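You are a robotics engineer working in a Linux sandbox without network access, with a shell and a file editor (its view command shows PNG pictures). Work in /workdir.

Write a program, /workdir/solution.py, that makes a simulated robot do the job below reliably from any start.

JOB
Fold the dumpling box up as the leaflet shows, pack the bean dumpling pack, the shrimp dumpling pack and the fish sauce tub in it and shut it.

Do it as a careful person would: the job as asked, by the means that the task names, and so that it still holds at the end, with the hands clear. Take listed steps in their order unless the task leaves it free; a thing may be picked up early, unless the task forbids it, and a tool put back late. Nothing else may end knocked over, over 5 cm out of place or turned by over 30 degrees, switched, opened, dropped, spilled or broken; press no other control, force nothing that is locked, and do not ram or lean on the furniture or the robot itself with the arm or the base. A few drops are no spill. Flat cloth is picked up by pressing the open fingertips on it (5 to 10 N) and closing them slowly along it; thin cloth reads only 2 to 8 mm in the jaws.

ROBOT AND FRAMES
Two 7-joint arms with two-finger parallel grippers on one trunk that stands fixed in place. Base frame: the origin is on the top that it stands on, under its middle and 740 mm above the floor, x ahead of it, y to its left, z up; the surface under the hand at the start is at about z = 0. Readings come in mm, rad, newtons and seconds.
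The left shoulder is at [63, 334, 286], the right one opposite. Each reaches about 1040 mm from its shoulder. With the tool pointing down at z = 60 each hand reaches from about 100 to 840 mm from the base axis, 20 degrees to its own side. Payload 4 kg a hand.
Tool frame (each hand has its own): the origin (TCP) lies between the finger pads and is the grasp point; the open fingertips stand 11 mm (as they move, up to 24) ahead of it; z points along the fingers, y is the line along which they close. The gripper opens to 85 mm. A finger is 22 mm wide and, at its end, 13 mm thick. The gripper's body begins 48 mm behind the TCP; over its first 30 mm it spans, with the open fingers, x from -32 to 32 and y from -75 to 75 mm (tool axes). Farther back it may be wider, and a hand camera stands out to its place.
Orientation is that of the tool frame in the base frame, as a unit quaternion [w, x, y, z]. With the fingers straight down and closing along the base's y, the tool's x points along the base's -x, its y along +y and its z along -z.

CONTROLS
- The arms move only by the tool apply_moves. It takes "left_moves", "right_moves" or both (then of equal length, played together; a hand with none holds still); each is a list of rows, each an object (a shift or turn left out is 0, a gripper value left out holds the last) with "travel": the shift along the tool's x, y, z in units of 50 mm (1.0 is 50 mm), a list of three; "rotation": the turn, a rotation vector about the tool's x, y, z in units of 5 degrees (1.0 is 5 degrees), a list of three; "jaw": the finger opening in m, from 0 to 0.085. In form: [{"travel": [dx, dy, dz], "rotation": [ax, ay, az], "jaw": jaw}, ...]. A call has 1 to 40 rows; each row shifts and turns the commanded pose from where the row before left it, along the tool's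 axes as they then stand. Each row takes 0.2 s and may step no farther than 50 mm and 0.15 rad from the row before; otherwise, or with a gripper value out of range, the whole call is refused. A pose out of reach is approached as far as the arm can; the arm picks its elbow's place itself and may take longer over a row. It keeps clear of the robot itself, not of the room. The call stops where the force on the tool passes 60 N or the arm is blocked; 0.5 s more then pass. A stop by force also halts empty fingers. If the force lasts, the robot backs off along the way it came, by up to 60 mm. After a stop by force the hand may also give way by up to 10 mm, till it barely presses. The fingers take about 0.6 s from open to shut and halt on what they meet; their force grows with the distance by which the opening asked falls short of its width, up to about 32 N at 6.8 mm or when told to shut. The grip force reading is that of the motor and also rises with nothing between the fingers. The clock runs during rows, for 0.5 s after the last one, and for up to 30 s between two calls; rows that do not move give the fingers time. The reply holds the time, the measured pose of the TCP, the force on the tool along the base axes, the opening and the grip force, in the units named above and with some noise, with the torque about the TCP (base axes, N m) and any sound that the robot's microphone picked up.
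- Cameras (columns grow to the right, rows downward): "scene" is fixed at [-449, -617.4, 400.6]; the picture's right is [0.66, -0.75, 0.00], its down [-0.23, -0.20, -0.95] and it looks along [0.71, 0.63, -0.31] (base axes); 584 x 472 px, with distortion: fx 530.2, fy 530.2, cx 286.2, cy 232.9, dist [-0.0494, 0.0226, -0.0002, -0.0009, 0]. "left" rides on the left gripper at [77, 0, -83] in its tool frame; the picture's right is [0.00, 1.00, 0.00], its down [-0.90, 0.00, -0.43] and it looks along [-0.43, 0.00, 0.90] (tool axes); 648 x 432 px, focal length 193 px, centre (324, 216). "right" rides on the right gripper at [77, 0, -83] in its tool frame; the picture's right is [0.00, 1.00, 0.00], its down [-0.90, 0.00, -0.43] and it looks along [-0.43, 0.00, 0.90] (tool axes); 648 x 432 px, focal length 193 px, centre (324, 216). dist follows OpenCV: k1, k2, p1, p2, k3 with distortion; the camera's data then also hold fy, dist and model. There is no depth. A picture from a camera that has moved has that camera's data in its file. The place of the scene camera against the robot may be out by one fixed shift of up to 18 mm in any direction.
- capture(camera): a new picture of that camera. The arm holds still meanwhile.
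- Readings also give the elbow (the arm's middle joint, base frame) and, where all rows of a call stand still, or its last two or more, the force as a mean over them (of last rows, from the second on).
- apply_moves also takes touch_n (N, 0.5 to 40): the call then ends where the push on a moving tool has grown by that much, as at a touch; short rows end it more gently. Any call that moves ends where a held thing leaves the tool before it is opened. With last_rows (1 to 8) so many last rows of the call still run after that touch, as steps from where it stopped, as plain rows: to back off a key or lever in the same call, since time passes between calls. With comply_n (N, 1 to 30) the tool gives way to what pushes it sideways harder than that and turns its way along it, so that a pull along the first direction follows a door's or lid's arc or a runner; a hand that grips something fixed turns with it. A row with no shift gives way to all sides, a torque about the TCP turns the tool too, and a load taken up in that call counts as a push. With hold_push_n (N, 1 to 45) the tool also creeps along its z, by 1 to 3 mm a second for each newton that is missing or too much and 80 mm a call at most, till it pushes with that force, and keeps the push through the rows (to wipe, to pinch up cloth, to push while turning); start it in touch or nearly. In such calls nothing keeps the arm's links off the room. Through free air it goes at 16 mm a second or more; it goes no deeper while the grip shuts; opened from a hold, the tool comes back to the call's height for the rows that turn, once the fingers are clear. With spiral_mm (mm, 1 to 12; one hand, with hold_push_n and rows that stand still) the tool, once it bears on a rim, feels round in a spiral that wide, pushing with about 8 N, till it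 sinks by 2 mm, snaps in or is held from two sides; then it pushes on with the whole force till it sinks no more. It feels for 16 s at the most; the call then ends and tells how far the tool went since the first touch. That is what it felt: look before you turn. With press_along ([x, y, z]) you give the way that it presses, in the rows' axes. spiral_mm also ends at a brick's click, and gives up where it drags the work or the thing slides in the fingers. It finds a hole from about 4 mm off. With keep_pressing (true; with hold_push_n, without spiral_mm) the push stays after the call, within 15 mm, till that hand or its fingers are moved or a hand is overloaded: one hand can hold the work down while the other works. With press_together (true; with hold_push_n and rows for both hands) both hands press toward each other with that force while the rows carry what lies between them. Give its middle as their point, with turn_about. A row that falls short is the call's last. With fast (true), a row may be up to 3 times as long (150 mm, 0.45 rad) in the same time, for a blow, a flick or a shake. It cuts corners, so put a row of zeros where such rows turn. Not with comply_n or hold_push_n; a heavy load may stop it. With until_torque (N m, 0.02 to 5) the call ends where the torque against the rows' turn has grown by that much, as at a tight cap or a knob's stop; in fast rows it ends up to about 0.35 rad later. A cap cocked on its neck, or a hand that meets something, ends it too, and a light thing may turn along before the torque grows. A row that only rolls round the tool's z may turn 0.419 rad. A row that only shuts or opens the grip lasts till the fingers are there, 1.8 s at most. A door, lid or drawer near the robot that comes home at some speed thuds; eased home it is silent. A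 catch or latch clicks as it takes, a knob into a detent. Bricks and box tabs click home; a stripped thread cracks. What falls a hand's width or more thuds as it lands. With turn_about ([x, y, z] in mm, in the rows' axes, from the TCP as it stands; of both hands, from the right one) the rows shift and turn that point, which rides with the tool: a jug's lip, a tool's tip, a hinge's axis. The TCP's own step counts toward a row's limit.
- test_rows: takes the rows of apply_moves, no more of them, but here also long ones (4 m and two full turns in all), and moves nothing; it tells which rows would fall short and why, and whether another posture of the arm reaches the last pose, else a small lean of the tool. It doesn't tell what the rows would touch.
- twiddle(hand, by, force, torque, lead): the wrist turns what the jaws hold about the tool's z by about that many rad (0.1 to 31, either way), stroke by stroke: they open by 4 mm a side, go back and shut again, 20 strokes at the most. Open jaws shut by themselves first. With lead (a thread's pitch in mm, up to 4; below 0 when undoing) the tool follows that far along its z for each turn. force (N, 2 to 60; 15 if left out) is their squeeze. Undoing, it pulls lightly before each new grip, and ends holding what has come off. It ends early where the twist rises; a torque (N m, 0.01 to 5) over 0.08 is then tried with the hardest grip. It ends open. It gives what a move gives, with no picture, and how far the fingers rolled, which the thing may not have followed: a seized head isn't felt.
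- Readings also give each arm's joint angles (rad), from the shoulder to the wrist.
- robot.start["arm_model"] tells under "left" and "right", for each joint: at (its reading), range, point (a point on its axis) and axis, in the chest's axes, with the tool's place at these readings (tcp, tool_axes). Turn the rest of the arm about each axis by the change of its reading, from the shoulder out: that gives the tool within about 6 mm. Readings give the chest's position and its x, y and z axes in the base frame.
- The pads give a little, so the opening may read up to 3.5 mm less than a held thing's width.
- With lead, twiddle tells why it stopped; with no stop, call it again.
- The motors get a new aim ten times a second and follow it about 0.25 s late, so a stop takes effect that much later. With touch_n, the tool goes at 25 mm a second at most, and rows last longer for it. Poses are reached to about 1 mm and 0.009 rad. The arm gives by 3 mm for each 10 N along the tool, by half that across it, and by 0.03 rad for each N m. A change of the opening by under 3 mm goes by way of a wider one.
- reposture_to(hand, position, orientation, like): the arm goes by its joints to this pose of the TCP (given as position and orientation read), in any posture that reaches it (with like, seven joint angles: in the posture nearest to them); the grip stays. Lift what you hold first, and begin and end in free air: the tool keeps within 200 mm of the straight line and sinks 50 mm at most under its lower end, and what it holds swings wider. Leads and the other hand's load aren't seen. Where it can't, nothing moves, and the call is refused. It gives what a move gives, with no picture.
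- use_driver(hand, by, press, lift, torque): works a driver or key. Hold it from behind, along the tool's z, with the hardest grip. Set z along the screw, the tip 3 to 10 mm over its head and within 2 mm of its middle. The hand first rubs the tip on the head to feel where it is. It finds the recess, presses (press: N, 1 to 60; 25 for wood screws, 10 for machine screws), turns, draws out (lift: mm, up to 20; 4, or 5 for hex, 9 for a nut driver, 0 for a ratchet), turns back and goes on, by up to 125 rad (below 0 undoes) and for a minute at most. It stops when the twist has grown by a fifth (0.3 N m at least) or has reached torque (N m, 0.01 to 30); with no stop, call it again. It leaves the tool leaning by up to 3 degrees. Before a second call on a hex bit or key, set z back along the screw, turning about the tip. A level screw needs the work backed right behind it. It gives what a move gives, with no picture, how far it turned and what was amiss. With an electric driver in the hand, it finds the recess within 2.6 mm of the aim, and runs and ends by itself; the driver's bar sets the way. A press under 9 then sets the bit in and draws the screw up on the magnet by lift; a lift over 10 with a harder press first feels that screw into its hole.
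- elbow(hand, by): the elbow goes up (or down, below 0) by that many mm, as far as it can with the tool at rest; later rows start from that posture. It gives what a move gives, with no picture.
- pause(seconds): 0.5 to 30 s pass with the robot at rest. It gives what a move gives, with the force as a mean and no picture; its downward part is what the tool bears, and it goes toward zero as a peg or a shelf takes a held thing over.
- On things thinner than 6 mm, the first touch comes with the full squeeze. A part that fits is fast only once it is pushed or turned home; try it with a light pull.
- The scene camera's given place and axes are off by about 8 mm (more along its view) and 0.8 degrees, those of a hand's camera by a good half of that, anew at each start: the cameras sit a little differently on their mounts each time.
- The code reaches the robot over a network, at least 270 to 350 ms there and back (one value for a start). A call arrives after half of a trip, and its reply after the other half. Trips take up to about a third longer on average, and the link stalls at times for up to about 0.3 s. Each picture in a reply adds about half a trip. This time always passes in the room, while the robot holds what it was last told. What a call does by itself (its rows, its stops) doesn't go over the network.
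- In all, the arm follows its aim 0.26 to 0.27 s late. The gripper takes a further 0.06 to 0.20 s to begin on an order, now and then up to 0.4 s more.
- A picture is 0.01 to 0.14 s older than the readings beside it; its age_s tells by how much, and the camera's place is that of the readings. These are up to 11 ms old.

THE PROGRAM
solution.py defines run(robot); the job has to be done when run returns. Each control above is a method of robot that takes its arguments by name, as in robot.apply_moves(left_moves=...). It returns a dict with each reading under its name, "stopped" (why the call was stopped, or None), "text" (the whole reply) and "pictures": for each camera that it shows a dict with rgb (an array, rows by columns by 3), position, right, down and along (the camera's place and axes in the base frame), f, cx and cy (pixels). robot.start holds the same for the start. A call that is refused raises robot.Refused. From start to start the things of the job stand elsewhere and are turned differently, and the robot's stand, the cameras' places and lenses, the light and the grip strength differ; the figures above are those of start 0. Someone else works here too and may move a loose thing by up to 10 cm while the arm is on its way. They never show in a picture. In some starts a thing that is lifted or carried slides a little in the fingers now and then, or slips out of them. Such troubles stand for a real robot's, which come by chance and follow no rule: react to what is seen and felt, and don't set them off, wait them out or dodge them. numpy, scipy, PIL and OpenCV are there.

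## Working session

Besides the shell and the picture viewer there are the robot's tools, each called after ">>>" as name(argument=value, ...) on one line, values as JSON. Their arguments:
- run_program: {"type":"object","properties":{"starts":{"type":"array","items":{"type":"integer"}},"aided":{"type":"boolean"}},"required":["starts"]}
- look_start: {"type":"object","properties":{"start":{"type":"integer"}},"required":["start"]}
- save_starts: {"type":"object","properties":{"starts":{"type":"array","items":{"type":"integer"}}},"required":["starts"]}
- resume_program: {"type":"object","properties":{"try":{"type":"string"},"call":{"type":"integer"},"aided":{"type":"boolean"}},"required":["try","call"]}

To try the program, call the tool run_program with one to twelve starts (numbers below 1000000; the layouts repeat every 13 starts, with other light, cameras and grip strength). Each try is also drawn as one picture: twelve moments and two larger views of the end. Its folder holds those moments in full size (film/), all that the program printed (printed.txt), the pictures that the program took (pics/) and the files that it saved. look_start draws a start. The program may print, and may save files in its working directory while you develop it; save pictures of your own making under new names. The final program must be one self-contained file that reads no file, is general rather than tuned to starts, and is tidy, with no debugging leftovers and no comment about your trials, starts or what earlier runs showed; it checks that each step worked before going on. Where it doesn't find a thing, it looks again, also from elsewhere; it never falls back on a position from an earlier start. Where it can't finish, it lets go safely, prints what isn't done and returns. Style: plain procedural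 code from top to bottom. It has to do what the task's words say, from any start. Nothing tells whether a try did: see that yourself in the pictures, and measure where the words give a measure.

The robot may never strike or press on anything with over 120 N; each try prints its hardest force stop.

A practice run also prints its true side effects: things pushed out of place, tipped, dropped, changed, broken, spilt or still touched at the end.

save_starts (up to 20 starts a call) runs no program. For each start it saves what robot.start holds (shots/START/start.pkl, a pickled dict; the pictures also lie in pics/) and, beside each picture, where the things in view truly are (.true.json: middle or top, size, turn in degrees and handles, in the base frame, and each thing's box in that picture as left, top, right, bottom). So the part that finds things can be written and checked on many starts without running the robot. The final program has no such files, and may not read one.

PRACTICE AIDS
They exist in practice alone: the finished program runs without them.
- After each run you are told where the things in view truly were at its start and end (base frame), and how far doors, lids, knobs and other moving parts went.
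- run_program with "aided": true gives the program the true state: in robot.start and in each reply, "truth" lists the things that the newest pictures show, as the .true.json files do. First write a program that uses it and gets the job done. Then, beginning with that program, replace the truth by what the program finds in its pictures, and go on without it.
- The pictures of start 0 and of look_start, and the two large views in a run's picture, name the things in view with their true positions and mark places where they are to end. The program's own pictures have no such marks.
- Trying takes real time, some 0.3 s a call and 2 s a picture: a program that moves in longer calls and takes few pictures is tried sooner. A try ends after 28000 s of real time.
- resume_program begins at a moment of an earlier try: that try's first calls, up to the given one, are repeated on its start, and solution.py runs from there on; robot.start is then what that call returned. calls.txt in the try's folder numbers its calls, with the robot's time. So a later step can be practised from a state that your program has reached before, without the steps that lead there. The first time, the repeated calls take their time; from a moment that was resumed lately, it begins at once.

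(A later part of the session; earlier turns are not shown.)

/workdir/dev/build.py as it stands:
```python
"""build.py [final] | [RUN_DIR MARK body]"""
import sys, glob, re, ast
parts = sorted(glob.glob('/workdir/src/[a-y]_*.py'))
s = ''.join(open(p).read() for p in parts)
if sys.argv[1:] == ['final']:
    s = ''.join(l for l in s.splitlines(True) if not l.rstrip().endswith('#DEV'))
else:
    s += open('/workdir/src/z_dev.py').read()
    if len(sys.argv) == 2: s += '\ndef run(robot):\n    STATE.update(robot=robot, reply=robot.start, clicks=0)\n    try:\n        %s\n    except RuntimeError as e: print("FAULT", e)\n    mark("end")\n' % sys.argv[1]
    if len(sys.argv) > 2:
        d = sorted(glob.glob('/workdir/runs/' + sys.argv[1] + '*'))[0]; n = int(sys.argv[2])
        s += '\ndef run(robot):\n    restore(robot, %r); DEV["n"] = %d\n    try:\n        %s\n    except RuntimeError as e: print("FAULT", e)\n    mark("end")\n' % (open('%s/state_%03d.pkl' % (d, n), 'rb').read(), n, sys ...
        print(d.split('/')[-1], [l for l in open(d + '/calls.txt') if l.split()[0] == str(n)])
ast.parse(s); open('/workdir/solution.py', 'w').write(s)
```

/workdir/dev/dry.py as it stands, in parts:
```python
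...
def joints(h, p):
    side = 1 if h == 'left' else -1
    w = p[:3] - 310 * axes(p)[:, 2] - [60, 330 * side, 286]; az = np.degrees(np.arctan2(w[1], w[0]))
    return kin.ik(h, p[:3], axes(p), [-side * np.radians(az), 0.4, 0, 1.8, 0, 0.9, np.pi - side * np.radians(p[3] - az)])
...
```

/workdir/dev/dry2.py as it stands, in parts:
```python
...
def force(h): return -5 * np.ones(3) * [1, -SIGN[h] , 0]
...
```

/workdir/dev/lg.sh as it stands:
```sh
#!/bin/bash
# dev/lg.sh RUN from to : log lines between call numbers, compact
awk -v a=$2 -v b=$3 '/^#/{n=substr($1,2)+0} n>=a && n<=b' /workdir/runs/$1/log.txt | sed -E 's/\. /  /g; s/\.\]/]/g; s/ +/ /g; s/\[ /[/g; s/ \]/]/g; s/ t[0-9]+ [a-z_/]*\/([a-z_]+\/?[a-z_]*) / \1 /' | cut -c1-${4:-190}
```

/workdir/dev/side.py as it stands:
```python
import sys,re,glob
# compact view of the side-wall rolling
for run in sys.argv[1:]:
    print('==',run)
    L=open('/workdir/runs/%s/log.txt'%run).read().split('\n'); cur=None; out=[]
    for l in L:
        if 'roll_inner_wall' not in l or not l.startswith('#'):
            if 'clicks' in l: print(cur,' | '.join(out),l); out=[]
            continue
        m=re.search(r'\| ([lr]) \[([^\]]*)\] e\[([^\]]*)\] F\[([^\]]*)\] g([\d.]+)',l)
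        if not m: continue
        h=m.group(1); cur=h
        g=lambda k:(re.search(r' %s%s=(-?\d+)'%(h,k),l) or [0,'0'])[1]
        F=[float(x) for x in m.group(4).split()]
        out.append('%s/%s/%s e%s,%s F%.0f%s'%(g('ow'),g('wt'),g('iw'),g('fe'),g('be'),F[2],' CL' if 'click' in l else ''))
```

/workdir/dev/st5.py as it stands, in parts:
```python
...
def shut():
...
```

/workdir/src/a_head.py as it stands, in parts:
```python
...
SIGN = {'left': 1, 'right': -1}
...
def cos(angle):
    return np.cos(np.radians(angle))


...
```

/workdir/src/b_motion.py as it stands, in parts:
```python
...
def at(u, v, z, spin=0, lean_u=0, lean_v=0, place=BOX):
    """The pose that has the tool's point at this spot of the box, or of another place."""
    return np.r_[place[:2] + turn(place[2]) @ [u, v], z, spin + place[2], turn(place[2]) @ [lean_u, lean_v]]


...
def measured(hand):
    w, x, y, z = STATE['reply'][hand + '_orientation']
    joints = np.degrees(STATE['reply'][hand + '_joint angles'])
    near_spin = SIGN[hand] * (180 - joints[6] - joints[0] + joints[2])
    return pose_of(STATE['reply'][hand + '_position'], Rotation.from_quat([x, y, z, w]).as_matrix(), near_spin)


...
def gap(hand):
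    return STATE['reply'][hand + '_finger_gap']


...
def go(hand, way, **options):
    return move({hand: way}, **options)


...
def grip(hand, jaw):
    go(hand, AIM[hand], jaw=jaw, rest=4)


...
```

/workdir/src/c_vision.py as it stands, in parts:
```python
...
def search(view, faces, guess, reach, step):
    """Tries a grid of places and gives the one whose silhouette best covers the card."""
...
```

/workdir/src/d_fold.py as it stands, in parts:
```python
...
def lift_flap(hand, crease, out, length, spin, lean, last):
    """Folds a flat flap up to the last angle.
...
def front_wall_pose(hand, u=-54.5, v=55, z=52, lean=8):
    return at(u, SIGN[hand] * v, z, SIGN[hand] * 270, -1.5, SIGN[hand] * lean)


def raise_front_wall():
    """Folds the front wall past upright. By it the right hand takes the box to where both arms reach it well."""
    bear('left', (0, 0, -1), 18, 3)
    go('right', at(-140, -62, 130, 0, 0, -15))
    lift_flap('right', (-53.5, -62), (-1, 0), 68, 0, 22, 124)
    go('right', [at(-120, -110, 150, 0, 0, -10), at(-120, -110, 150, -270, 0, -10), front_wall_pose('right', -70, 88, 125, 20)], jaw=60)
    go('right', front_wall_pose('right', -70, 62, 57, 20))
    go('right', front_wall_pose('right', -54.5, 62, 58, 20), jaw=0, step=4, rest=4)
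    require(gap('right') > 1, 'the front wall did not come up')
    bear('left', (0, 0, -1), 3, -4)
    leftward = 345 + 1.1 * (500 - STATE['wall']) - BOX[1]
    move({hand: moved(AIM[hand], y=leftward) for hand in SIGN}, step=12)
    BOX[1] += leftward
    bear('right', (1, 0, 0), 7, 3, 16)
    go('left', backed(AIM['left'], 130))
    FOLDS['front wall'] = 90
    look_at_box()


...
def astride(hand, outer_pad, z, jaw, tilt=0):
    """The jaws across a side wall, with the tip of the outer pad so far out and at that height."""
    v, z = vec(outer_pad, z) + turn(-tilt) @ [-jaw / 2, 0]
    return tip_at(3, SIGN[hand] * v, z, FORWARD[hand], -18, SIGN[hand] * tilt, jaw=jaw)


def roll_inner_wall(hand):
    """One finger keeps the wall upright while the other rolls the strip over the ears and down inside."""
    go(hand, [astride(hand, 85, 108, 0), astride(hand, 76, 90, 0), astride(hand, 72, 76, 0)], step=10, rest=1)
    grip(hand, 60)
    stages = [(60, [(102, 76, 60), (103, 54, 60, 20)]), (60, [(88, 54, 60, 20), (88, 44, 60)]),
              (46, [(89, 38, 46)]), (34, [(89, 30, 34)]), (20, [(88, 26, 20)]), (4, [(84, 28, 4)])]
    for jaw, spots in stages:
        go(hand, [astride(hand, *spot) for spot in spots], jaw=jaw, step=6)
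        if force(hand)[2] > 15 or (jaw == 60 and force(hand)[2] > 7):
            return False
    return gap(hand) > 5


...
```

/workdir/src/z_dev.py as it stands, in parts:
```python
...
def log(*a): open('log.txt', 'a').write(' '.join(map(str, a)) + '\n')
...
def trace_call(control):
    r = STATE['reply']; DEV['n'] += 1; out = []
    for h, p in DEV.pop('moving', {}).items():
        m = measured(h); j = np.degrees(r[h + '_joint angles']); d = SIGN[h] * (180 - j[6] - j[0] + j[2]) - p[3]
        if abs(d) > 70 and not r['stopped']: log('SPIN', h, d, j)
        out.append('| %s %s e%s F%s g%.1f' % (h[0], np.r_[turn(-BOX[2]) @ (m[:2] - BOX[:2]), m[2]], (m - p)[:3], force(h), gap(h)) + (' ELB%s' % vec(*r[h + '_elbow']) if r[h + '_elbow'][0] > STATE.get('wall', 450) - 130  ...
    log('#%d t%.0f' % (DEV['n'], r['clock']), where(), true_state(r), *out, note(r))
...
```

```bash
cd /workdir; sed -i "s/if 'roll_inner_wall' not in l or not l.startswith('#'):/if not re.search('roll_inner_wall|seat_tabs',l) or not l.startswith('#'):/" dev/side.py; python3 dev/side.py 052_start0; grep -c SPIN runs/052_start0/log.txt runs/051*/log.txt; grep "WRIST\|ELB" runs/052_start0/log.txt | cut -c1-200; dev/lg.sh 052_start0 167 178 | sed -E 's/(bw|fw|lbe|lfe|rbe|rfe)=[0-9]+ //g'
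```

```text
== 052_start0
r 90/69/12 e100,92 F3 | 90/71/12 e100,92 F1 | 86/81/12 e100,92 F1 | 90/98/20 e99,92 F1 | 90/103/28 e95,92 F1 | 90/103/44 e94,92 F0 | 90/102/62 e92,91 F1 | 90/74/106 e90,90 F1 | 90/89/91 e90,90 F10 CL   >> clicks 2
l 90/103/-82 e103,92 F29 | 90/75/-17 e102,92 F1 | 81/84/21 e102,92 F0 | 90/85/37 e100,92 F0 | 89/96/38 e91,92 F0 | 90/101/50 e91,91 F0 | 90/101/64 e91,90 F1 | 90/75/106 e90,90 F0 | 90/90/91 e90,90 F10 CL   >> clicks 2
runs/052_start0/log.txt:3
runs/051_start2/log.txt:0
runs/051_start4/log.txt:0
runs/051_start9/log.txt:0
#167 roll_inner_wall riw=12 row=90 rwt=69 B[444 343 1] y-1 t0 | r [-5.3 -72 100.2] e[-0.9 -0 1.4] F[0.6 0.5 2.7] g0.0 
#168 grip riw=12 row=90 rwt=71 B[444 343 1] y-1 t0 | r [-5.9 -73 98.9] e[-1.5 -1 0.1] F[0.1 -0.1 0.8] g59.7 
#169 roll_inner_wall riw=12 row=86 rwt=81 B[444 343 1] y-1 t0 | r [-3.4 -81.6 80.9] e[-0.9 -0.7 0.4] F[-0.1 0.3 0.9] g59.7 
#170 roll_inner_wall riw=20 row=90 rwt=98 B[444 343 1] y-1 t0 | r [-3.2 -57.7 61.4] e[-0.5 0.3 0.1] F[-0 0 1.3] g59.7 
#171 roll_inner_wall riw=28 row=90 rwt=103 B[444 343 1] y0 t0 | r [-2.9 -66.2 57.8] e[0.5 -0.2 -0] F[-0.3 0.8 0.7] g46.0 
#172 roll_inner_wall riw=44 row=90 rwt=103 B[444 343 2] y0 t0 | r [-4.1 -71.3 51.3] e[-0.2 0.7 -0] F[0.2 0.7 0.2] g34.3 
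#173 roll_inner_wall riw=62 row=90 rwt=102 B[444 343 2] y0 t0 | r [-4.2 -78.1 47.9] e[0 -0.1 -0.5] F[-0.1 1.2 1.2] g19.5 
#174 roll_inner_wall riw=106 row=90 rwt=74 B[445 344 2] y0 t1 | r [-3.4 -83.8 50.5] e[1 -1.8 -0.3] F[-0.4 -0.7 0.9] g6.4 
#175 seat_tabs riw=91 row=90 rwt=89 B[445 345 2] y0 t0 | r [-1.5 -81.5 38.2] e[2.9 0.5 7.4] F[-1.6 -6.1 10.1] g6.4 ['heard: click, click']
#176 grip riw=91 row=90 rwt=89 B[444 343 2] y-1 t0 | r [-3.6 -80.7 31.6] e[0.8 1.3 0.8] F[-0.1 -0.7 1.3] g30.1 
#177 fold_side riw=91 row=90 rwt=89 B[444 343 2] y-1 t0 | r [-2.6 -79.1 149.7] e[1.8 2.9 -0.3] F[-0.1 -0 0.8] g30.1 
 >> clicks 2
#178 hold_front_wall riw=91 row=90 rwt=89 B[444 343 2] y-1 t0 | r [-67.6 -98.6 121] e[-13.3 -33.6 1] F[0.5 0.2 0.5] g30.1 
```

```bash
cd /workdir; grep -A1 SPIN runs/052_start0/log.txt | cut -c1-110; python3 - <<'E'
def sub(f,a,b):
    s=open(f).read(); assert s.count(a)==1,(f,a,s.count(a)); open(f,'w').write(s.replace(a,b))
f='src/d_fold.py'
sub(f,"""    go(hand, [astride(hand, 85, 108, 0), astride(hand, 76, 90, 0), astride(hand, 72, 76, 0)], step=10, rest=1)
    grip(hand, 60)
    stages = [(60, [(102, 76, 60), (103, 54, 60, 20)]), (60, [(88, 54, 60, 20), (88, 44, 60)]),
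""","""    go(hand, [astride(hand, v, z, 0) for v, z in ((91, 100), (76, 95), (68, 86), (65, 77))], step=10, rest=1)
    grip(hand, 64)
    stages = [(64, [(99, 77, 64), (101, 54, 64, 20)]), (60, [(88, 54, 60, 20), (88, 44, 60)]),
""")
sub(f,"if force(hand)[2] > 15 or (jaw == 60 and force(hand)[2] > 7):","if force(hand)[2] > (7 if jaw > 50 else 15):")
E
python3 dev/build.py 050_start0 159 "fold_sides()"
```

```text
SPIN left -89.49716364874934 [-64.2  39.4  -9.7 133.1 -88.7  19.9 -35.5]
#190 t448 fold_sides/fold_side/raise_side_wall bw=90 fw=89 lfe=104 rbe=90 rfe=90 riw=91 row=90 rwt=89 B[443. 3
SPIN left -87.95017760189609 [-61.   39.6 -10.3 130.7 -87.1  19.  -40.9]
#191 t449 fold_sides/fold_side/raise_side_wall bw=90 fw=89 lfe=104 rbe=90 rfe=90 riw=91 row=90 rwt=89 B[444. 3
SPIN left -81.70493763497012 [-59.7  35.9  -9.6 131.8 -81.9  19.9 -47.8]
#192 t451 fold_sides/fold_side/raise_side_wall bw=90 fw=88 lfe=103 liw=4 low=23 lwt=5 rbe=90 rfe=90 riw=91 row
050_start0 ['159 370.1 s apply_moves\n']
```

>>> resume_program(try="050_start0", call=159, aided=true)

```text
start 0: the program ran to its end; ended at 492 s after 51 calls; force stops 0; side effects: none; picture: runs/053_start0/film.png
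truly, at the start (base frame, mm): dumpling box middle [168.0, 161.0, 1.0], turned -90.0 degrees; bean dumpling pack middle [183.0, -280.0, 9.0], turned 75.0 degrees; dumpling box inside top [172.0, 161.0, 2.0], turned -90.0 degrees; shrimp dumpling pack middle [122.0, -185.0, 9.0], turned 179.0 degrees; fish sauce tub middle [15.0, -201.0, 9.0], turned -102.0 degrees; dumpling box right lid wing middle [342.0, 58.0, 1.0], turned to 0.0 degrees (shut 90.0, open 0.0); leaflet middle [394.0, -228.0, 133.0], turned -89.0 degrees; dumpling box right back ear middle [254.0, 54.0, 1.0], turned to 0.0 degrees (shut 90.0, open 0.0); dumpling box lid middle [341.0, 161.0, 1.0], turned to -0.0 degrees (shut 90.0, open 0.0); dumpling box tuck flap middle [425.0, 162.0, 1.0], turned to -0.0 degrees (shut 90.0, open 0.0); dumpling box back wall middle [255.0, 161.0, 1.0], turned to -0.0 degrees (shut 90.0, open 0.0); dumpling box right outer wall middle [168.0, 41.0, 1.0], turned to -0.0 degrees (shut 90.0, open 0.0); dumpling box right wall top middle [168.0, 4.0, 1.0], turned to 0.0 degrees (shut 90.0, open 0.0); dumpling box right inner wall middle [168.0, -31.0, 1.0], turned to 0.0 degrees (shut 90.0, open 0.0); dumpling box left lid wing middle [342.0, 264.0, 1.0], turned to 0.0 degrees (shut 90.0, open 0.0); dumpling box left back ear middle [253.0, 268.0, 1.0], turned to 0.0 degrees (shut 90.0, open 0.0)
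truly, at the end (base frame, mm): dumpling box middle [444.0, 344.0, 1.0], turned -90.0 degrees; dumpling box inside top [448.0, 344.0, 2.0], turned -90.0 degrees; shrimp dumpling pack middle [122.0, -185.0, 9.0], turned 179.0 degrees; fish sauce tub middle [15.0, -201.0, 9.0], turned -102.0 degrees; dumpling box right wall top middle [444.0, 260.0, 69.0], turned to 89.0 degrees (shut 90.0, open 0.0); dumpling box right inner wall middle [444.0, 263.0, 36.0], turned to 90.4 degrees (shut 90.0, open 0.0); dumpling box right outer wall middle [444.0, 258.0, 35.0], turned to 89.6 degrees (shut 90.0, open 0.0); dumpling box front wall middle [390.0, 344.0, 35.0], turned to 89.0 degrees (shut 90.0, open 0.0); dumpling box right lid wing middle [497.0, 241.0, 122.0], turned to 0.3 degrees (shut 90.0, open 0.0); dumpling box lid middle [497.0, 344.0, 121.0], turned to 0.9 degrees (shut 90.0, open 0.0); dumpling box tuck flap middle [495.0, 344.0, 205.0], turned to 0.4 degrees (shut 90.0, open 0.0); dumpling box back wall middle [498.0, 344.0, 35.0], turned to 90.1 degrees (shut 90.0, open 0.0); dumpling box left wall top middle [444.0, 428.0, 69.0], turned to 90.4 degrees (shut 90.0, open 0.0); dumpling box left front ear middle [414.0, 428.0, 34.0], turned to 89.6 degrees (shut 90.0, open 0.0); dumpling box left lid wing middle [497.0, 447.0, 122.0], turned to 0.3 degrees (shut 90.0, open 0.0); dumpling box left inner wall middle [444.0, 426.0, 36.0], turned to 89.9 degrees (shut 90.0, open 0.0)
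truly, parts that move: dumpling box right lid wing turns from 90 (shut) to 0 (open) degrees: 0 at the start, 0 to 0.5 on the way, 0.3 at the end; dumpling box right back ear turns from 90 (shut) to 0 (open) degrees: 0 at the start, 0 to 115.4 on the way, 89.5 at the end; dumpling box lid turns from 90 (shut) to 0 (open) degrees: -0 at the start, -0 to 2.2 on the way, 0.9 at the end; dumpling box tuck flap turns from 90 (shut) to 0 (open) degrees: -0 at the start, -0 to 0.5 on the way, 0.4 at the end; dumpling box back wall turns from 90 (shut) to 0 (open) degrees: -0 at the start, -0 to 90.4 on the way, 90.1 at the end; dumpling box right outer wall turns from 90 (shut) to 0 (open) degrees: -0 at the start, -0.1 to 90.9 on the way, 89.6 at the end; dumpling box right wall top turns from 90 (shut) to 0 (open) degrees: 0 at the start, 0 to 103 on the way, 89 at the end; dumpling box right inner wall turns from 90 (shut) to 0 (open) degrees: 0 at the start, -71.7 to 104.4 on the way, 90.4 at the end
```

```bash
cd /workdir; python3 dev/side.py 053_start0
```

```text
== 053_start0
r 91/98/-72 e115,115 F19 | 90/81/0 e100,92 F3 | 78/79/21 e100,92 F0 | 88/77/45 e100,92 F1 | 89/92/41 e93,92 F0 | 89/100/47 e91,92 F0 | 90/103/60 e91,91 F1 | 90/76/104 e90,90 F1 | 90/89/91 e90,90 F9 CL   >> clicks 2
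l 91/103/-76 e107,107 F32 | 90/87/-7 e104,92 F7 | 83/84/10 e104,92 F1 | 88/54/68 e106,92 F2 | 88/80/56 e93,92 F0 | 89/92/60 e91,91 F0 | 90/100/65 e90,90 F1 | 90/76/105 e90,90 F1 | 90/90/90 e90,90 F9 CL   >> clicks 2
```

```bash
cd /workdir; python3 - <<'E'
def sub(f,a,b):
    s=open(f).read(); assert s.count(a)==1,(f,a,s.count(a)); open(f,'w').write(s.replace(a,b))
f='src/d_fold.py'
sub(f,"((91, 100), (76, 95), (68, 86), (65, 77))","((85, 108), (65, 100), (61, 88), (64, 77))")
sub('src/b_motion.py',"near_spin = SIGN[hand] * (180 - joints[6] - joints[0] + joints[2])","near_spin = SIGN[hand] * (180 - joints[0] + joints[2] - joints[4] * cos(joints[5]) - joints[6])")
sub('src/z_dev.py',"(180 - j[6] - j[0] + j[2])","(180 - j[6] - j[0] + j[2] - j[4] * cos(j[5]))")
sub('src/z_dev.py',"if abs(d) > 70 and","if abs(d) > 50 and")
E
python3 -c "
import numpy as np
j=[-64.2,39.4,-9.7,133.1,-88.7,19.9,-35.5]; print(180-j[0]+j[2]-j[4]*np.cos(np.radians(j[5]))-j[6])"; python3 dev/build.py 050_start0 159 "fold_sides()"
```

```text
353.40355686582416
050_start0 ['159 370.1 s apply_moves\n']
```

>>> resume_program(try="050_start0", call=159, aided=true)

```text
start 0: the program ran to its end; ended at 492 s after 51 calls; force stops 0; side effects: none; picture: runs/054_start0/film.png
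truly, at the start (base frame, mm): dumpling box middle [168.0, 161.0, 1.0], turned -90.0 degrees; bean dumpling pack middle [183.0, -280.0, 9.0], turned 75.0 degrees; dumpling box inside top [172.0, 161.0, 2.0], turned -90.0 degrees; shrimp dumpling pack middle [122.0, -185.0, 9.0], turned 179.0 degrees; fish sauce tub middle [15.0, -201.0, 9.0], turned -102.0 degrees; dumpling box right lid wing middle [342.0, 58.0, 1.0], turned to 0.0 degrees (shut 90.0, open 0.0); leaflet middle [394.0, -228.0, 133.0], turned -89.0 degrees; dumpling box right back ear middle [254.0, 54.0, 1.0], turned to 0.0 degrees (shut 90.0, open 0.0); dumpling box lid middle [341.0, 161.0, 1.0], turned to -0.0 degrees (shut 90.0, open 0.0); dumpling box tuck flap middle [425.0, 162.0, 1.0], turned to -0.0 degrees (shut 90.0, open 0.0); dumpling box back wall middle [255.0, 161.0, 1.0], turned to -0.0 degrees (shut 90.0, open 0.0); dumpling box right outer wall middle [168.0, 41.0, 1.0], turned to -0.0 degrees (shut 90.0, open 0.0); dumpling box right wall top middle [168.0, 4.0, 1.0], turned to 0.0 degrees (shut 90.0, open 0.0); dumpling box right inner wall middle [168.0, -31.0, 1.0], turned to 0.0 degrees (shut 90.0, open 0.0); dumpling box left lid wing middle [342.0, 264.0, 1.0], turned to 0.0 degrees (shut 90.0, open 0.0); dumpling box left back ear middle [253.0, 268.0, 1.0], turned to 0.0 degrees (shut 90.0, open 0.0)
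truly, at the end (base frame, mm): dumpling box middle [444.0, 344.0, 1.0], turned -90.0 degrees; dumpling box inside top [448.0, 344.0, 2.0], turned -90.0 degrees; shrimp dumpling pack middle [122.0, -185.0, 9.0], turned 179.0 degrees; fish sauce tub middle [15.0, -201.0, 9.0], turned -102.0 degrees; dumpling box right wall top middle [444.0, 261.0, 69.0], turned to 89.5 degrees (shut 90.0, open 0.0); dumpling box right inner wall middle [444.0, 263.0, 36.0], turned to 89.9 degrees (shut 90.0, open 0.0); dumpling box right outer wall middle [444.0, 258.0, 35.0], turned to 89.6 degrees (shut 90.0, open 0.0); dumpling box front wall middle [390.0, 344.0, 35.0], turned to 88.9 degrees (shut 90.0, open 0.0); dumpling box right lid wing middle [497.0, 241.0, 122.0], turned to 0.4 degrees (shut 90.0, open 0.0); dumpling box lid middle [497.0, 344.0, 121.0], turned to 0.8 degrees (shut 90.0, open 0.0); dumpling box tuck flap middle [496.0, 344.0, 205.0], turned to 0.4 degrees (shut 90.0, open 0.0); dumpling box back wall middle [498.0, 344.0, 35.0], turned to 90.0 degrees (shut 90.0, open 0.0); dumpling box left wall top middle [445.0, 428.0, 69.0], turned to 89.2 degrees (shut 90.0, open 0.0); dumpling box left front ear middle [414.0, 428.0, 34.0], turned to 89.8 degrees (shut 90.0, open 0.0); dumpling box left lid wing middle [497.0, 447.0, 122.0], turned to 1.2 degrees (shut 90.0, open 0.0); dumpling box left inner wall middle [445.0, 426.0, 36.0], turned to 91.1 degrees (shut 90.0, open 0.0)
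truly, parts that move: dumpling box right lid wing turns from 90 (shut) to 0 (open) degrees: 0 at the start, 0 to 0.5 on the way, 0.4 at the end; dumpling box right back ear turns from 90 (shut) to 0 (open) degrees: 0 at the start, 0 to 92.1 on the way, 89.5 at the end; dumpling box lid turns from 90 (shut) to 0 (open) degrees: -0 at the start, -0 to 2.4 on the way, 0.8 at the end; dumpling box tuck flap turns from 90 (shut) to 0 (open) degrees: -0 at the start, -0 to 0.5 on the way, 0.4 at the end; dumpling box back wall turns from 90 (shut) to 0 (open) degrees: -0 at the start, -0 to 90.3 on the way, 90 at the end; dumpling box right outer wall turns from 90 (shut) to 0 (open) degrees: -0 at the start, -0.3 to 90.4 on the way, 89.6 at the end; dumpling box right wall top turns from 90 (shut) to 0 (open) degrees: 0 at the start, 0 to 103.2 on the way, 89.5 at the end; dumpling box right inner wall turns from 90 (shut) to 0 (open) degrees: 0 at the start, 0 to 106.4 on the way, 89.9 at the end
```

```bash
cd /workdir; python3 dev/side.py 054_start0; grep SPIN runs/054_start0/log.txt
```

```text
== 054_start0
r 87/76/11 e100,92 F2 | 90/73/9 e100,92 F1 | 84/85/9 e100,92 F1 | 90/96/23 e99,92 F2 | 90/103/29 e93,92 F1 | 90/103/44 e92,92 F1 | 90/103/60 e92,91 F1 | 90/74/106 e90,90 F1 | 90/90/90 e90,90 F11 CL   >> clicks 2
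l 88/72/12 e104,92 F1 | 90/72/9 e104,92 F1 | 87/82/9 e104,92 F1 | 90/87/33 e102,92 F1 | 89/100/33 e93,92 F0 | 89/100/49 e91,92 F0 | 90/101/63 e91,90 F1 | 90/75/105 e90,90 F0 | 90/89/91 e90,90 F9 CL   >> clicks 2
```

```bash
cd /workdir; python3 - <<'E'
def sub(f,a,b):
    s=open(f).read(); assert s.count(a)==1,(f,a,s.count(a)); open(f,'w').write(s.replace(a,b))
f='src/d_fold.py'
sub(f,"""    go('right', at(-140, -62, 130, 0, 0, -15))
    lift_flap('right', (-53.5, -62), (-1, 0), 68, 0, 22, 124)
    go('right', [at(-120, -110, 150, 0, 0, -10), at(-120, -110, 150, -270, 0, -10), front_wall_pose('right', -70, 88, 125, 20)], jaw=60)
    go('right', front_wall_pose('right', -70, 62, 57, 20))
    go('right', front_wall_pose('right', -54.5, 62, 58, 20), jaw=0, step=4, rest=4)
""","""    approach = [at(-120, -110, 150, spin, 0, -10) for spin in (0, -270)] + [front_wall_pose('right', -70, 88, 125, 20)]
    for _ in range(3):
        go('right', at(-140, -62, 130, 0, 0, -15))
        lift_flap('right', (-53.5, -62), (-1, 0), 68, 0, 22, 124)
        go('right', approach, jaw=60)
        go('right', front_wall_pose('right', -70, 62, 57, 20))
        go('right', front_wall_pose('right', -54.5, 62, 58, 20), jaw=0, step=4, rest=4)
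        if gap('right') > 1:
            break
        go('right', approach[::-1], jaw=30)
""")
E
python3 dev/build.py; cat > dev/sum.py <<'E'
import sys,glob,re
for d in sorted(glob.glob('/workdir/runs/%s_*'%sys.argv[1]),key=lambda d:int(d.split('start')[1])):
    L=open(d+'/log.txt').read().split('\n'); T='\n'.join(L)
    Fs=[(max(abs(float(x)) for x in m.split()),l.split()[0]+l.split()[2].split('/')[-1]) for l in L for m in re.findall(r'F\[([^\]]*)\]',l) if 'press' not in l and 'lift_flap' not in l and 'bear' not in l]
    last=[l for l in L if re.search(r' l=\d+',l)]
    lid=' '.join(re.findall(r' ((?:l|tf)=\d+)',last[-1])) if last else ''
    print(d.split('/')[-1],'L%d'%(int(d.split('start')[1])%13),open(d+'/printed.txt').read().strip()[:60].replace('The box is folded, packed and shut.','OK'),'|',lid,'| drags',len(re.findall(r'drag_blank/look_at_blank/find_box\n',T))-1,'ears',len(re.findall('angle \w+ back ear',T)),'clicks',re.findall(r'>> clicks (\d)',T),'seat',len(re.findall(r'seat_tabs/grip',T))//2,'slips',len(re.findall(r'(?:pack_item|pick_up|set_down).*held thing',T)),'picks',len(re.findall(r'PIC \S*pick_up',T)),'wings',len(re.findall('angle \w+ wing',T)),'F',[(round(f),n) for f,n in sorted(Fs)[-2:]],*set(re.findall('SPIN|WRIST (?!feel)\S+',T)))
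E
```

```text
(no output)
```

>>> run_program(starts=[13,14,15,16,17,18,19,20,21,22,24,25], aided=true)

```text
start 13: the program ran to its end; ended at 885 s after 335 calls; force stops 0; side effects: none; picture: runs/055_start13/film.png
truly, at the start (base frame, mm): dumpling box middle [168.0, 161.0, 1.0], turned -90.0 degrees; bean dumpling pack middle [183.0, -280.0, 9.0], turned 75.0 degrees; dumpling box inside top [172.0, 161.0, 2.0], turned -90.0 degrees; shrimp dumpling pack middle [122.0, -185.0, 9.0], turned 179.0 degrees; fish sauce tub middle [15.0, -201.0, 9.0], turned -102.0 degrees; leaflet middle [394.0, -228.0, 133.0], turned -89.0 degrees; dumpling box right lid wing middle [342.0, 58.0, 1.0], turned to 0.0 degrees (shut 90.0, open 0.0); dumpling box lid middle [341.0, 161.0, 1.0], turned to -0.0 degrees (shut 90.0, open 0.0); dumpling box tuck flap middle [425.0, 162.0, 1.0], turned to -0.0 degrees (shut 90.0, open 0.0); dumpling box right back ear middle [254.0, 54.0, 1.0], turned to 0.0 degrees (shut 90.0, open 0.0); dumpling box back wall middle [255.0, 161.0, 1.0], turned to -0.0 degrees (shut 90.0, open 0.0); dumpling box left lid wing middle [342.0, 264.0, 1.0], turned to 0.0 degrees (shut 90.0, open 0.0); dumpling box right outer wall middle [168.0, 41.0, 1.0], turned to -0.0 degrees (shut 90.0, open 0.0); dumpling box right wall top middle [168.0, 4.0, 1.0], turned to 0.0 degrees (shut 90.0, open 0.0); dumpling box right inner wall middle [168.0, -31.0, 1.0], turned to 0.0 degrees (shut 90.0, open 0.0); dumpling box left back ear middle [253.0, 268.0, 1.0], turned to 0.0 degrees (shut 90.0, open 0.0)
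truly, at the end (base frame, mm): dumpling box left wall top middle [440.0, 432.0, 69.0], turned to 90.1 degrees (shut 90.0, open 0.0); dumpling box lid middle [444.0, 349.0, 69.0], turned to 90.3 degrees (shut 90.0, open 0.0); dumpling box left lid wing middle [441.0, 424.0, 44.0], turned to 95.9 degrees (shut 90.0, open 0.0); dumpling box tuck flap middle [391.0, 347.0, 38.0], turned to 89.3 degrees (shut 90.0, open 0.0); dumpling box front wall middle [389.0, 347.0, 35.0], turned to 90.3 degrees (shut 90.0, open 0.0); dumpling box left inner wall middle [440.0, 430.0, 36.0], turned to 89.3 degrees (shut 90.0, open 0.0); dumpling box left outer wall middle [439.0, 435.0, 35.0], turned to 89.6 degrees (shut 90.0, open 0.0); dumpling box right wall top middle [445.0, 265.0, 69.0], turned to 89.3 degrees (shut 90.0, open 0.0); dumpling box back wall middle [496.0, 350.0, 35.0], turned to 89.7 degrees (shut 90.0, open 0.0); dumpling box right lid wing middle [446.0, 274.0, 44.0], turned to 96.2 degrees (shut 90.0, open 0.0); dumpling box right inner wall middle [445.0, 268.0, 36.0], turned to 90.1 degrees (shut 90.0, open 0.0); dumpling box right outer wall middle [445.0, 263.0, 35.0], turned to 89.6 degrees (shut 90.0, open 0.0); leaflet middle [394.0, -228.0, 133.0], turned -89.0 degrees
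truly, parts that move: dumpling box right lid wing turns from 90 (shut) to 0 (open) degrees: 0 at the start, 0 to 172 on the way, 96.2 at the end; dumpling box lid turns from 90 (shut) to 0 (open) degrees: -0 at the start, -2 to 90.3 on the way, 90.3 at the end; dumpling box tuck flap turns from 90 (shut) to 0 (open) degrees: -0 at the start, -0 to 113.3 on the way, 89.3 at the end; dumpling box right back ear turns from 90 (shut) to 0 (open) degrees: 0 at the start, 0 to 172 on the way, 89.7 at the end; dumpling box back wall turns from 90 (shut) to 0 (open) degrees: -0 at the start, -0.1 to 90.2 on the way, 89.7 at the end; dumpling box left lid wing turns from 90 (shut) to 0 (open) degrees: 0 at the start, 0 to 172 on the way, 95.9 at the end; dumpling box right outer wall turns from 90 (shut) to 0 (open) degrees: -0 at the start, -0 to 90.4 on the way, 89.6 at the end; dumpling box right wall top turns from 90 (shut) to 0 (open) degrees: 0 at the start, 0 to 102.9 on the way, 89.3 at the end
The box is folded, packed and shut.

start 14: the program ran to its end; ended at 848 s after 325 calls; force stops 0; side effects: none; picture: runs/055_start14/film.png
truly, at the start (base frame, mm): dumpling box middle [123.0, 165.0, 1.0], turned -99.0 degrees; bean dumpling pack middle [178.0, -255.0, 9.0], turned 60.0 degrees; dumpling box inside top [127.0, 164.0, 2.0], turned -99.0 degrees; shrimp dumpling pack middle [78.0, -226.0, 9.0], turned 120.0 degrees; fish sauce tub middle [164.0, -104.0, 9.0], turned -105.0 degrees; leaflet middle [355.0, -289.0, 133.0], turned -95.0 degrees; dumpling box tuck flap middle [377.0, 126.0, 1.0], turned to -0.0 degrees (shut 90.0, open 0.0); dumpling box right lid wing middle [280.0, 36.0, 1.0], turned to 0.0 degrees (shut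 90.0, open 0.0); dumpling box lid middle [295.0, 138.0, 1.0], turned to -0.0 degrees (shut 90.0, open 0.0); dumpling box left lid wing middle [311.0, 240.0, 1.0], turned to 0.0 degrees (shut 90.0, open 0.0); dumpling box back wall middle [209.0, 151.0, 1.0], turned to -0.0 degrees (shut 90.0, open 0.0); dumpling box right back ear middle [191.0, 46.0, 1.0], turned to 0.0 degrees (shut 90.0, open 0.0); dumpling box left back ear middle [224.0, 258.0, 1.0], turned to 0.0 degrees (shut 90.0, open 0.0); dumpling box right outer wall middle [105.0, 46.0, 1.0], turned to -0.0 degrees (shut 90.0, open 0.0); dumpling box right wall top middle [99.0, 10.0, 1.0], turned to 0.0 degrees (shut 90.0, open 0.0); dumpling box right inner wall middle [94.0, -25.0, 1.0], turned to 0.0 degrees (shut 90.0, open 0.0)
truly, at the end (base frame, mm): dumpling box left wall top middle [440.0, 428.0, 69.0], turned to 90.6 degrees (shut 90.0, open 0.0); dumpling box lid middle [444.0, 344.0, 69.0], turned to 89.8 degrees (shut 90.0, open 0.0); dumpling box left lid wing middle [440.0, 419.0, 44.0], turned to 96.2 degrees (shut 90.0, open 0.0); dumpling box tuck flap middle [391.0, 343.0, 38.0], turned to 89.8 degrees (shut 90.0, open 0.0); dumpling box front wall middle [389.0, 342.0, 35.0], turned to 90.2 degrees (shut 90.0, open 0.0); dumpling box left inner wall middle [440.0, 425.0, 36.0], turned to 88.8 degrees (shut 90.0, open 0.0); dumpling box left outer wall middle [439.0, 430.0, 35.0], turned to 89.6 degrees (shut 90.0, open 0.0); dumpling box right wall top middle [445.0, 261.0, 69.0], turned to 88.7 degrees (shut 90.0, open 0.0); dumpling box back wall middle [496.0, 346.0, 35.0], turned to 90.0 degrees (shut 90.0, open 0.0); dumpling box right lid wing middle [446.0, 270.0, 44.0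], turned to 95.9 degrees (shut 90.0, open 0.0); dumpling box right inner wall middle [445.0, 264.0, 36.0], turned to 90.7 degrees (shut 90.0, open 0.0); dumpling box right outer wall middle [446.0, 258.0, 35.0], turned to 89.6 degrees (shut 90.0, open 0.0)
truly, parts that move: dumpling box tuck flap turns from 90 (shut) to 0 (open) degrees: -0 at the start, -0 to 113.3 on the way, 89.8 at the end; dumpling box right lid wing turns from 90 (shut) to 0 (open) degrees: 0 at the start, 0 to 172 on the way, 95.9 at the end; dumpling box lid turns from 90 (shut) to 0 (open) degrees: -0 at the start, -1.9 to 89.8 on the way, 89.8 at the end; dumpling box left lid wing turns from 90 (shut) to 0 (open) degrees: 0 at the start, 0 to 172 on the way, 96.2 at the end; dumpling box back wall turns from 90 (shut) to 0 (open) degrees: -0 at the start, -0.1 to 90.3 on the way, 90 at the end; dumpling box right back ear turns from 90 (shut) to 0 (open) degrees: 0 at the start, 0 to 172 on the way, 89.6 at the end; dumpling box left back ear turns from 90 (shut) to 0 (open) degrees: 0 at the start, 0 to 172 on the way, 89.5 at the end; dumpling box right outer wall turns from 90 (shut) to 0 (open) degrees: -0 at the start, -0 to 90.4 on the way, 89.6 at the end
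The box is folded, packed and shut.

start 15: the program ran to its end; ended at 850 s after 320 calls; force stops 0; side effects: none; picture: runs/055_start15/film.png
truly, at the start (base frame, mm): dumpling box middle [70.0, 164.0, 1.0], turned -109.0 degrees; bean dumpling pack middle [114.0, -64.0, 9.0], turned -71.0 degrees; dumpling box inside top [74.0, 163.0, 2.0], turned -109.0 degrees; shrimp dumpling pack middle [121.0, -166.0, 9.0], turned -157.0 degrees; fish sauce tub middle [9.0, -230.0, 9.0], turned -99.0 degrees; leaflet middle [343.0, -206.0, 133.0], turned -90.0 degrees; dumpling box left lid wing middle [268.0, 206.0, 1.0], turned to 0.0 degrees (shut 90.0, open 0.0); dumpling box tuck flap middle [314.0, 82.0, 1.0], turned to -0.0 degrees (shut 90.0, open 0.0); dumpling box right lid wing middle [203.0, 11.0, 1.0], turned to 0.0 degrees (shut 90.0, open 0.0); dumpling box left back ear middle [186.0, 238.0, 1.0], turned to 0.0 degrees (shut 90.0, open 0.0); dumpling box lid middle [235.0, 109.0, 1.0], turned to -0.0 degrees (shut 90.0, open 0.0); dumpling box back wall middle [153.0, 136.0, 1.0], turned to -0.0 degrees (shut 90.0, open 0.0); dumpling box left inner wall middle [131.0, 346.0, 1.0], turned to 0.0 degrees (shut 90.0, open 0.0); dumpling box left wall top middle [120.0, 312.0, 1.0], turned to 0.0 degrees (shut 90.0, open 0.0); dumpling box right back ear middle [117.0, 35.0, 1.0], turned to 0.0 degrees (shut 90.0, open 0.0); dumpling box left outer wall middle [108.0, 278.0, 1.0], turned to -0.0 degrees (shut 90.0, open 0.0)
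truly, at the end (base frame, mm): dumpling box middle [392.0, 396.0, 1.0], turned -88.0 degrees; dumpling box left wall top middle [389.0, 480.0, 69.0], turned to 90.0 degrees (shut 90.0, open 0.0); dumpling box lid middle [394.0, 396.0, 69.0], turned to 90.6 degrees (shut 90.0, open 0.0); dumpling box left lid wing middle [391.0, 469.0, 44.0], turned to 101.2 degrees (shut 90.0, open 0.0); dumpling box tuck flap middle [341.0, 395.0, 38.0], turned to 89.0 degrees (shut 90.0, open 0.0); dumpling box front wall middle [339.0, 395.0, 35.0], turned to 90.3 degrees (shut 90.0, open 0.0); dumpling box left inner wall middle [389.0, 477.0, 36.0], turned to 89.4 degrees (shut 90.0, open 0.0); dumpling box left outer wall middle [389.0, 482.0, 35.0], turned to 89.6 degrees (shut 90.0, open 0.0); dumpling box right wall top middle [395.0, 313.0, 69.0], turned to 89.3 degrees (shut 90.0, open 0.0); dumpling box back wall middle [446.0, 398.0, 35.0], turned to 89.3 degrees (shut 90.0, open 0.0); dumpling box right lid wing middle [396.0, 322.0, 44.0], turned to 96.4 degrees (shut 90.0, open 0.0); dumpling box right inner wall middle [395.0, 316.0, 36.0], turned to 90.0 degrees (shut 90.0, open 0.0); dumpling box right outer wall middle [395.0, 310.0, 35.0], turned to 89.6 degrees (shut 90.0, open 0.0)
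truly, parts that move: dumpling box left lid wing turns from 90 (shut) to 0 (open) degrees: 0 at the start, 0 to 172 on the way, 101.2 at the end; dumpling box tuck flap turns from 90 (shut) to 0 (open) degrees: -0 at the start, -0 to 113.1 on the way, 89 at the end; dumpling box right lid wing turns from 90 (shut) to 0 (open) degrees: 0 at the start, 0 to 172 on the way, 96.4 at the end; dumpling box left back ear turns from 90 (shut) to 0 (open) degrees: 0 at the start, 0 to 172 on the way, 89.5 at the end; dumpling box lid turns from 90 (shut) to 0 (open) degrees: -0 at the start, -2 to 90.6 on the way, 90.6 at the end; dumpling box back wall turns from 90 (shut) to 0 (open) degrees: -0 at the start, -0.1 to 90.1 on the way, 89.3 at the end; dumpling box left inner wall turns from 90 (shut) to 0 (open) degrees: 0 at the start, 0 to 106.6 on the way, 89.4 at the end; dumpling box left wall top turns from 90 (shut) to 0 (open) degrees: 0 at the start, 0 to 102.9 on the way, 90 at the end
The box is folded, packed and shut.

start 16: the program ran to its end; ended at 910 s after 335 calls; force stops 0; side effects: none; picture: runs/055_start16/film.png
truly, at the start (base frame, mm): dumpling box middle [93.0, 164.0, 1.0], turned -108.0 degrees; bean dumpling pack middle [168.0, -77.0, 9.0], turned 36.0 degrees; dumpling box inside top [97.0, 163.0, 2.0], turned -108.0 degrees; shrimp dumpling pack middle [79.0, -206.0, 9.0], turned -174.0 degrees; fish sauce tub middle [215.0, 63.0, 11.0], turned 164.0 degrees; leaflet middle [371.0, -208.0, 133.0], turned -92.0 degrees; dumpling box tuck flap middle [337.0, 84.0, 1.0], turned to 0.0 degrees (shut 90.0, open 0.0); dumpling box right lid wing middle [227.0, 12.0, 1.0], turned to 0.0 degrees (shut 90.0, open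 0.0); dumpling box left lid wing middle [291.0, 208.0, 1.0], turned to 0.0 degrees (shut 90.0, open 0.0); dumpling box lid middle [258.0, 110.0, 1.0], turned to 0.0 degrees (shut 90.0, open 0.0); dumpling box left back ear middle [208.0, 239.0, 1.0], turned to 0.0 degrees (shut 90.0, open 0.0); dumpling box left inner wall middle [152.0, 347.0, 1.0], turned to 0.0 degrees (shut 90.0, open 0.0); dumpling box right back ear middle [141.0, 36.0, 1.0], turned to 0.0 degrees (shut 90.0, open 0.0); dumpling box left wall top middle [141.0, 313.0, 1.0], turned to 0.0 degrees (shut 90.0, open 0.0); dumpling box back wall middle [176.0, 137.0, 1.0], turned to -0.0 degrees (shut 90.0, open 0.0); dumpling box left outer wall middle [130.0, 278.0, 1.0], turned to -0.0 degrees (shut 90.0, open 0.0)
truly, at the end (base frame, mm): dumpling box middle [446.0, 345.0, 1.0], turned -90.0 degrees; bean dumpling pack middle [447.0, 348.0, 11.0], turned -8.0 degrees; dumpling box inside top [450.0, 345.0, 2.0], turned -90.0 degrees; shrimp dumpling pack middle [79.0, -206.0, 9.0], turned -174.0 degrees; fish sauce tub middle [189.0, -184.0, 9.0], turned 179.0 degrees; dumpling box tuck flap middle [497.0, 345.0, 205.0], turned to 0.5 degrees (shut 90.0, open 0.0); dumpling box lid middle [498.0, 345.0, 121.0], turned to 0.7 degrees (shut 90.0, open 0.0); dumpling box left lid wing middle [498.0, 449.0, 122.0], turned to 0.9 degrees (shut 90.0, open 0.0); dumpling box right lid wing middle [498.0, 242.0, 122.0], turned to 0.4 degrees (shut 90.0, open 0.0); dumpling box left wall top middle [446.0, 429.0, 69.0], turned to 92.3 degrees (shut 90.0, open 0.0); dumpling box right wall top middle [446.0, 262.0, 69.0], turned to 87.8 degrees (shut 90.0, open 0.0); dumpling box front wall middle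 [392.0, 345.0, 35.0], turned to 89.4 degrees (shut 90.0, open 0.0); dumpling box right front ear middle [415.0, 262.0, 34.0], turned to 89.5 degrees (shut 90.0, open 0.0); dumpling box left inner wall middle [446.0, 427.0, 35.0], turned to 88.0 degrees (shut 90.0, open 0.0); dumpling box right inner wall middle [446.0, 265.0, 36.0], turned to 91.6 degrees (shut 90.0, open 0.0); dumpling box left outer wall middle [446.0, 431.0, 35.0], turned to 89.6 degrees (shut 90.0, open 0.0)
truly, parts that move: dumpling box tuck flap turns from 90 (shut) to 0 (open) degrees: 0 at the start, 0 to 0.6 on the way, 0.5 at the end; dumpling box right lid wing turns from 90 (shut) to 0 (open) degrees: 0 at the start, 0 to 0.5 on the way, 0.4 at the end; dumpling box left lid wing turns from 90 (shut) to 0 (open) degrees: 0 at the start, 0 to 1 on the way, 0.9 at the end; dumpling box lid turns from 90 (shut) to 0 (open) degrees: 0 at the start, 0 to 2.1 on the way, 0.7 at the end; dumpling box left back ear turns from 90 (shut) to 0 (open) degrees: 0 at the start, 0 to 172 on the way, 89.5 at the end; dumpling box left inner wall turns from 90 (shut) to 0 (open) degrees: 0 at the start, 0 to 105.8 on the way, 88 at the end; dumpling box right back ear turns from 90 (shut) to 0 (open) degrees: 0 at the start, 0 to 172 on the way, 89.5 at the end; dumpling box left wall top turns from 90 (shut) to 0 (open) degrees: 0 at the start, 0 to 103 on the way, 92.3 at the end
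Stopped: the shrimp dumpling pack could not be put in the box. Not done: pack the three items; shut the lid

start 17: the program ran to its end; ended at 883 s after 326 calls; force stops 0; side effects: none; picture: runs/055_start17/film.png
truly, at the start (base frame, mm): dumpling box middle [51.0, 159.0, 1.0], turned -54.0 degrees; bean dumpling pack middle [43.0, -212.0, 9.0], turned 77.0 degrees; dumpling box inside top [54.0, 162.0, 2.0], turned -54.0 degrees; shrimp dumpling pack middle [182.0, -133.0, 9.0], turned -177.0 degrees; fish sauce tub middle [148.0, -301.0, 9.0], turned 4.0 degrees; leaflet middle [362.0, -221.0, 133.0], turned -85.0 degrees; dumpling box right lid wing middle [253.0, 178.0, 1.0], turned to 0.0 degrees (shut 90.0, open 0.0); dumpling box right back ear middle [183.0, 123.0, 1.0], turned to 0.0 degrees (shut 90.0, open 0.0); dumpling box right inner wall middle [163.0, 4.0, 1.0], turned to 0.0 degrees (shut 90.0, open 0.0); dumpling box right wall top middle [142.0, 33.0, 1.0], turned to 0.0 degrees (shut 90.0, open 0.0); dumpling box right outer wall middle [121.0, 62.0, 1.0], turned to -0.0 degrees (shut 90.0, open 0.0); dumpling box lid middle [192.0, 261.0, 1.0], turned to -0.0 degrees (shut 90.0, open 0.0); dumpling box tuck flap middle [259.0, 310.0, 1.0], turned to -0.0 degrees (shut 90.0, open 0.0); dumpling box back wall middle [122.0, 211.0, 1.0], turned to -0.0 degrees (shut 90.0, open 0.0); dumpling box right front ear middle [44.0, 22.0, 1.0], turned to -0.0 degrees (shut 90.0, open 0.0); cross slat middle [169.0, -585.0, 15.0], turned 0.0 degrees
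truly, at the end (base frame, mm): dumpling box left wall top middle [440.0, 432.0, 69.0], turned to 92.3 degrees (shut 90.0, open 0.0); dumpling box lid middle [444.0, 348.0, 68.0], turned to 90.8 degrees (shut 90.0, open 0.0); dumpling box left lid wing middle [442.0, 421.0, 43.0], turned to 99.5 degrees (shut 90.0, open 0.0); dumpling box tuck flap middle [392.0, 347.0, 37.0], turned to 88.7 degrees (shut 90.0, open 0.0); dumpling box front wall middle [389.0, 347.0, 35.0], turned to 89.7 degrees (shut 90.0, open 0.0); dumpling box left inner wall middle [440.0, 429.0, 35.0], turned to 87.1 degrees (shut 90.0, open 0.0); dumpling box left outer wall middle [440.0, 434.0, 35.0], turned to 89.6 degrees (shut 90.0, open 0.0); dumpling box right wall top middle [445.0, 264.0, 69.0], turned to 89.2 degrees (shut 90.0, open 0.0); dumpling box back wall middle [496.0, 350.0, 35.0], turned to 89.7 degrees (shut 90.0, open 0.0); dumpling box right lid wing middle [446.0, 274.0, 43.0], turned to 96.4 degrees (shut 90.0, open 0.0); dumpling box right inner wall middle [445.0, 267.0, 36.0], turned to 90.2 degrees (shut 90.0, open 0.0); dumpling box right outer wall middle [445.0, 262.0, 35.0], turned to 89.6 degrees (shut 90.0, open 0.0); leaflet middle [362.0, -221.0, 133.0], turned -85.0 degrees
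truly, parts that move: dumpling box right lid wing turns from 90 (shut) to 0 (open) degrees: 0 at the start, 0 to 172 on the way, 96.4 at the end; dumpling box right back ear turns from 90 (shut) to 0 (open) degrees: 0 at the start, 0 to 172 on the way, 89.7 at the end; dumpling box right inner wall turns from 90 (shut) to 0 (open) degrees: 0 at the start, 0 to 103.7 on the way, 90.2 at the end; dumpling box right wall top turns from 90 (shut) to 0 (open) degrees: 0 at the start, 0 to 103 on the way, 89.2 at the end; dumpling box right outer wall turns from 90 (shut) to 0 (open) degrees: -0 at the start, -0 to 90.4 on the way, 89.6 at the end; dumpling box lid turns from 90 (shut) to 0 (open) degrees: -0 at the start, -1.3 to 90.8 on the way, 90.8 at the end; dumpling box tuck flap turns from 90 (shut) to 0 (open) degrees: -0 at the start, -0 to 113.1 on the way, 88.7 at the end; dumpling box back wall turns from 90 (shut) to 0 (open) degrees: -0 at the start, -0.2 to 90.2 on the way, 89.7 at the end
The box is folded, packed and shut.

start 18: the program ran to its end; ended at 839 s after 319 calls; force stops 0; side effects: none; picture: runs/055_start18/film.png
truly, at the start (base frame, mm): dumpling box middle [178.0, 130.0, 1.0], turned -75.0 degrees; bean dumpling pack middle [21.0, -162.0, 9.0], turned 168.0 degrees; dumpling box inside top [181.0, 131.0, 2.0], turned -75.0 degrees; shrimp dumpling pack middle [146.0, -169.0, 9.0], turned 118.0 degrees; fish sauce tub middle [162.0, -319.0, 9.0], turned 122.0 degrees; leaflet middle [379.0, -280.0, 133.0], turned -95.0 degrees; dumpling box right lid wing middle [373.0, 76.0, 1.0], turned to 0.0 degrees (shut 90.0, open 0.0); dumpling box right back ear middle [288.0, 49.0, 1.0], turned to 0.0 degrees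 (shut 90.0, open 0.0); dumpling box lid middle [345.0, 176.0, 1.0], turned to -0.0 degrees (shut 90.0, open 0.0); dumpling box back wall middle [262.0, 153.0, 1.0], turned to -0.0 degrees (shut 90.0, open 0.0); dumpling box tuck flap middle [426.0, 197.0, 1.0], turned to -0.0 degrees (shut 90.0, open 0.0); dumpling box right outer wall middle [209.0, 14.0, 1.0], turned to -0.0 degrees (shut 90.0, open 0.0); dumpling box right wall top middle [218.0, -21.0, 1.0], turned to 0.0 degrees (shut 90.0, open 0.0); dumpling box right inner wall middle [228.0, -55.0, 1.0], turned to 0.0 degrees (shut 90.0, open 0.0); dumpling box left lid wing middle [319.0, 275.0, 1.0], turned to 0.0 degrees (shut 90.0, open 0.0); dumpling box left back ear middle [233.0, 256.0, 1.0], turned to 0.0 degrees (shut 90.0, open 0.0)
truly, at the end (base frame, mm): dumpling box left wall top middle [439.0, 430.0, 69.0], turned to 91.4 degrees (shut 90.0, open 0.0); dumpling box lid middle [444.0, 347.0, 69.0], turned to 91.0 degrees (shut 90.0, open 0.0); dumpling box left lid wing middle [441.0, 421.0, 43.0], turned to 95.9 degrees (shut 90.0, open 0.0); dumpling box tuck flap middle [391.0, 345.0, 38.0], turned to 88.6 degrees (shut 90.0, open 0.0); dumpling box front wall middle [388.0, 345.0, 35.0], turned to 90.0 degrees (shut 90.0, open 0.0); dumpling box left inner wall middle [439.0, 427.0, 35.0], turned to 88.0 degrees (shut 90.0, open 0.0); dumpling box left outer wall middle [439.0, 432.0, 35.0], turned to 89.6 degrees (shut 90.0, open 0.0); dumpling box right wall top middle [444.0, 263.0, 69.0], turned to 88.6 degrees (shut 90.0, open 0.0); dumpling box back wall middle [496.0, 348.0, 35.0], turned to 89.1 degrees (shut 90.0, open 0.0); dumpling box right lid wing middle [446.0, 272.0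, 43.0], turned to 96.4 degrees (shut 90.0, open 0.0); dumpling box right inner wall middle [444.0, 266.0, 36.0], turned to 90.8 degrees (shut 90.0, open 0.0); dumpling box right outer wall middle [444.0, 261.0, 35.0], turned to 89.6 degrees (shut 90.0, open 0.0)
truly, parts that move: dumpling box right lid wing turns from 90 (shut) to 0 (open) degrees: 0 at the start, 0 to 172 on the way, 96.4 at the end; dumpling box right back ear turns from 90 (shut) to 0 (open) degrees: 0 at the start, 0 to 172 on the way, 89.5 at the end; dumpling box lid turns from 90 (shut) to 0 (open) degrees: -0 at the start, -2.9 to 91 on the way, 91 at the end; dumpling box back wall turns from 90 (shut) to 0 (open) degrees: -0 at the start, -0.1 to 90.2 on the way, 89.1 at the end; dumpling box tuck flap turns from 90 (shut) to 0 (open) degrees: -0 at the start, -0 to 113.3 on the way, 88.6 at the end; dumpling box right outer wall turns from 90 (shut) to 0 (open) degrees: -0 at the start, -0.9 to 90.4 on the way, 89.6 at the end; dumpling box right wall top turns from 90 (shut) to 0 (open) degrees: 0 at the start, 0 to 102.9 on the way, 88.6 at the end; dumpling box right inner wall turns from 90 (shut) to 0 (open) degrees: 0 at the start, 0 to 106.7 on the way, 90.8 at the end
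The box is folded, packed and shut.

start 19: the program ran to its end; ended at 945 s after 356 calls; force stops 0; side effects: none; picture: runs/055_start19/film.png
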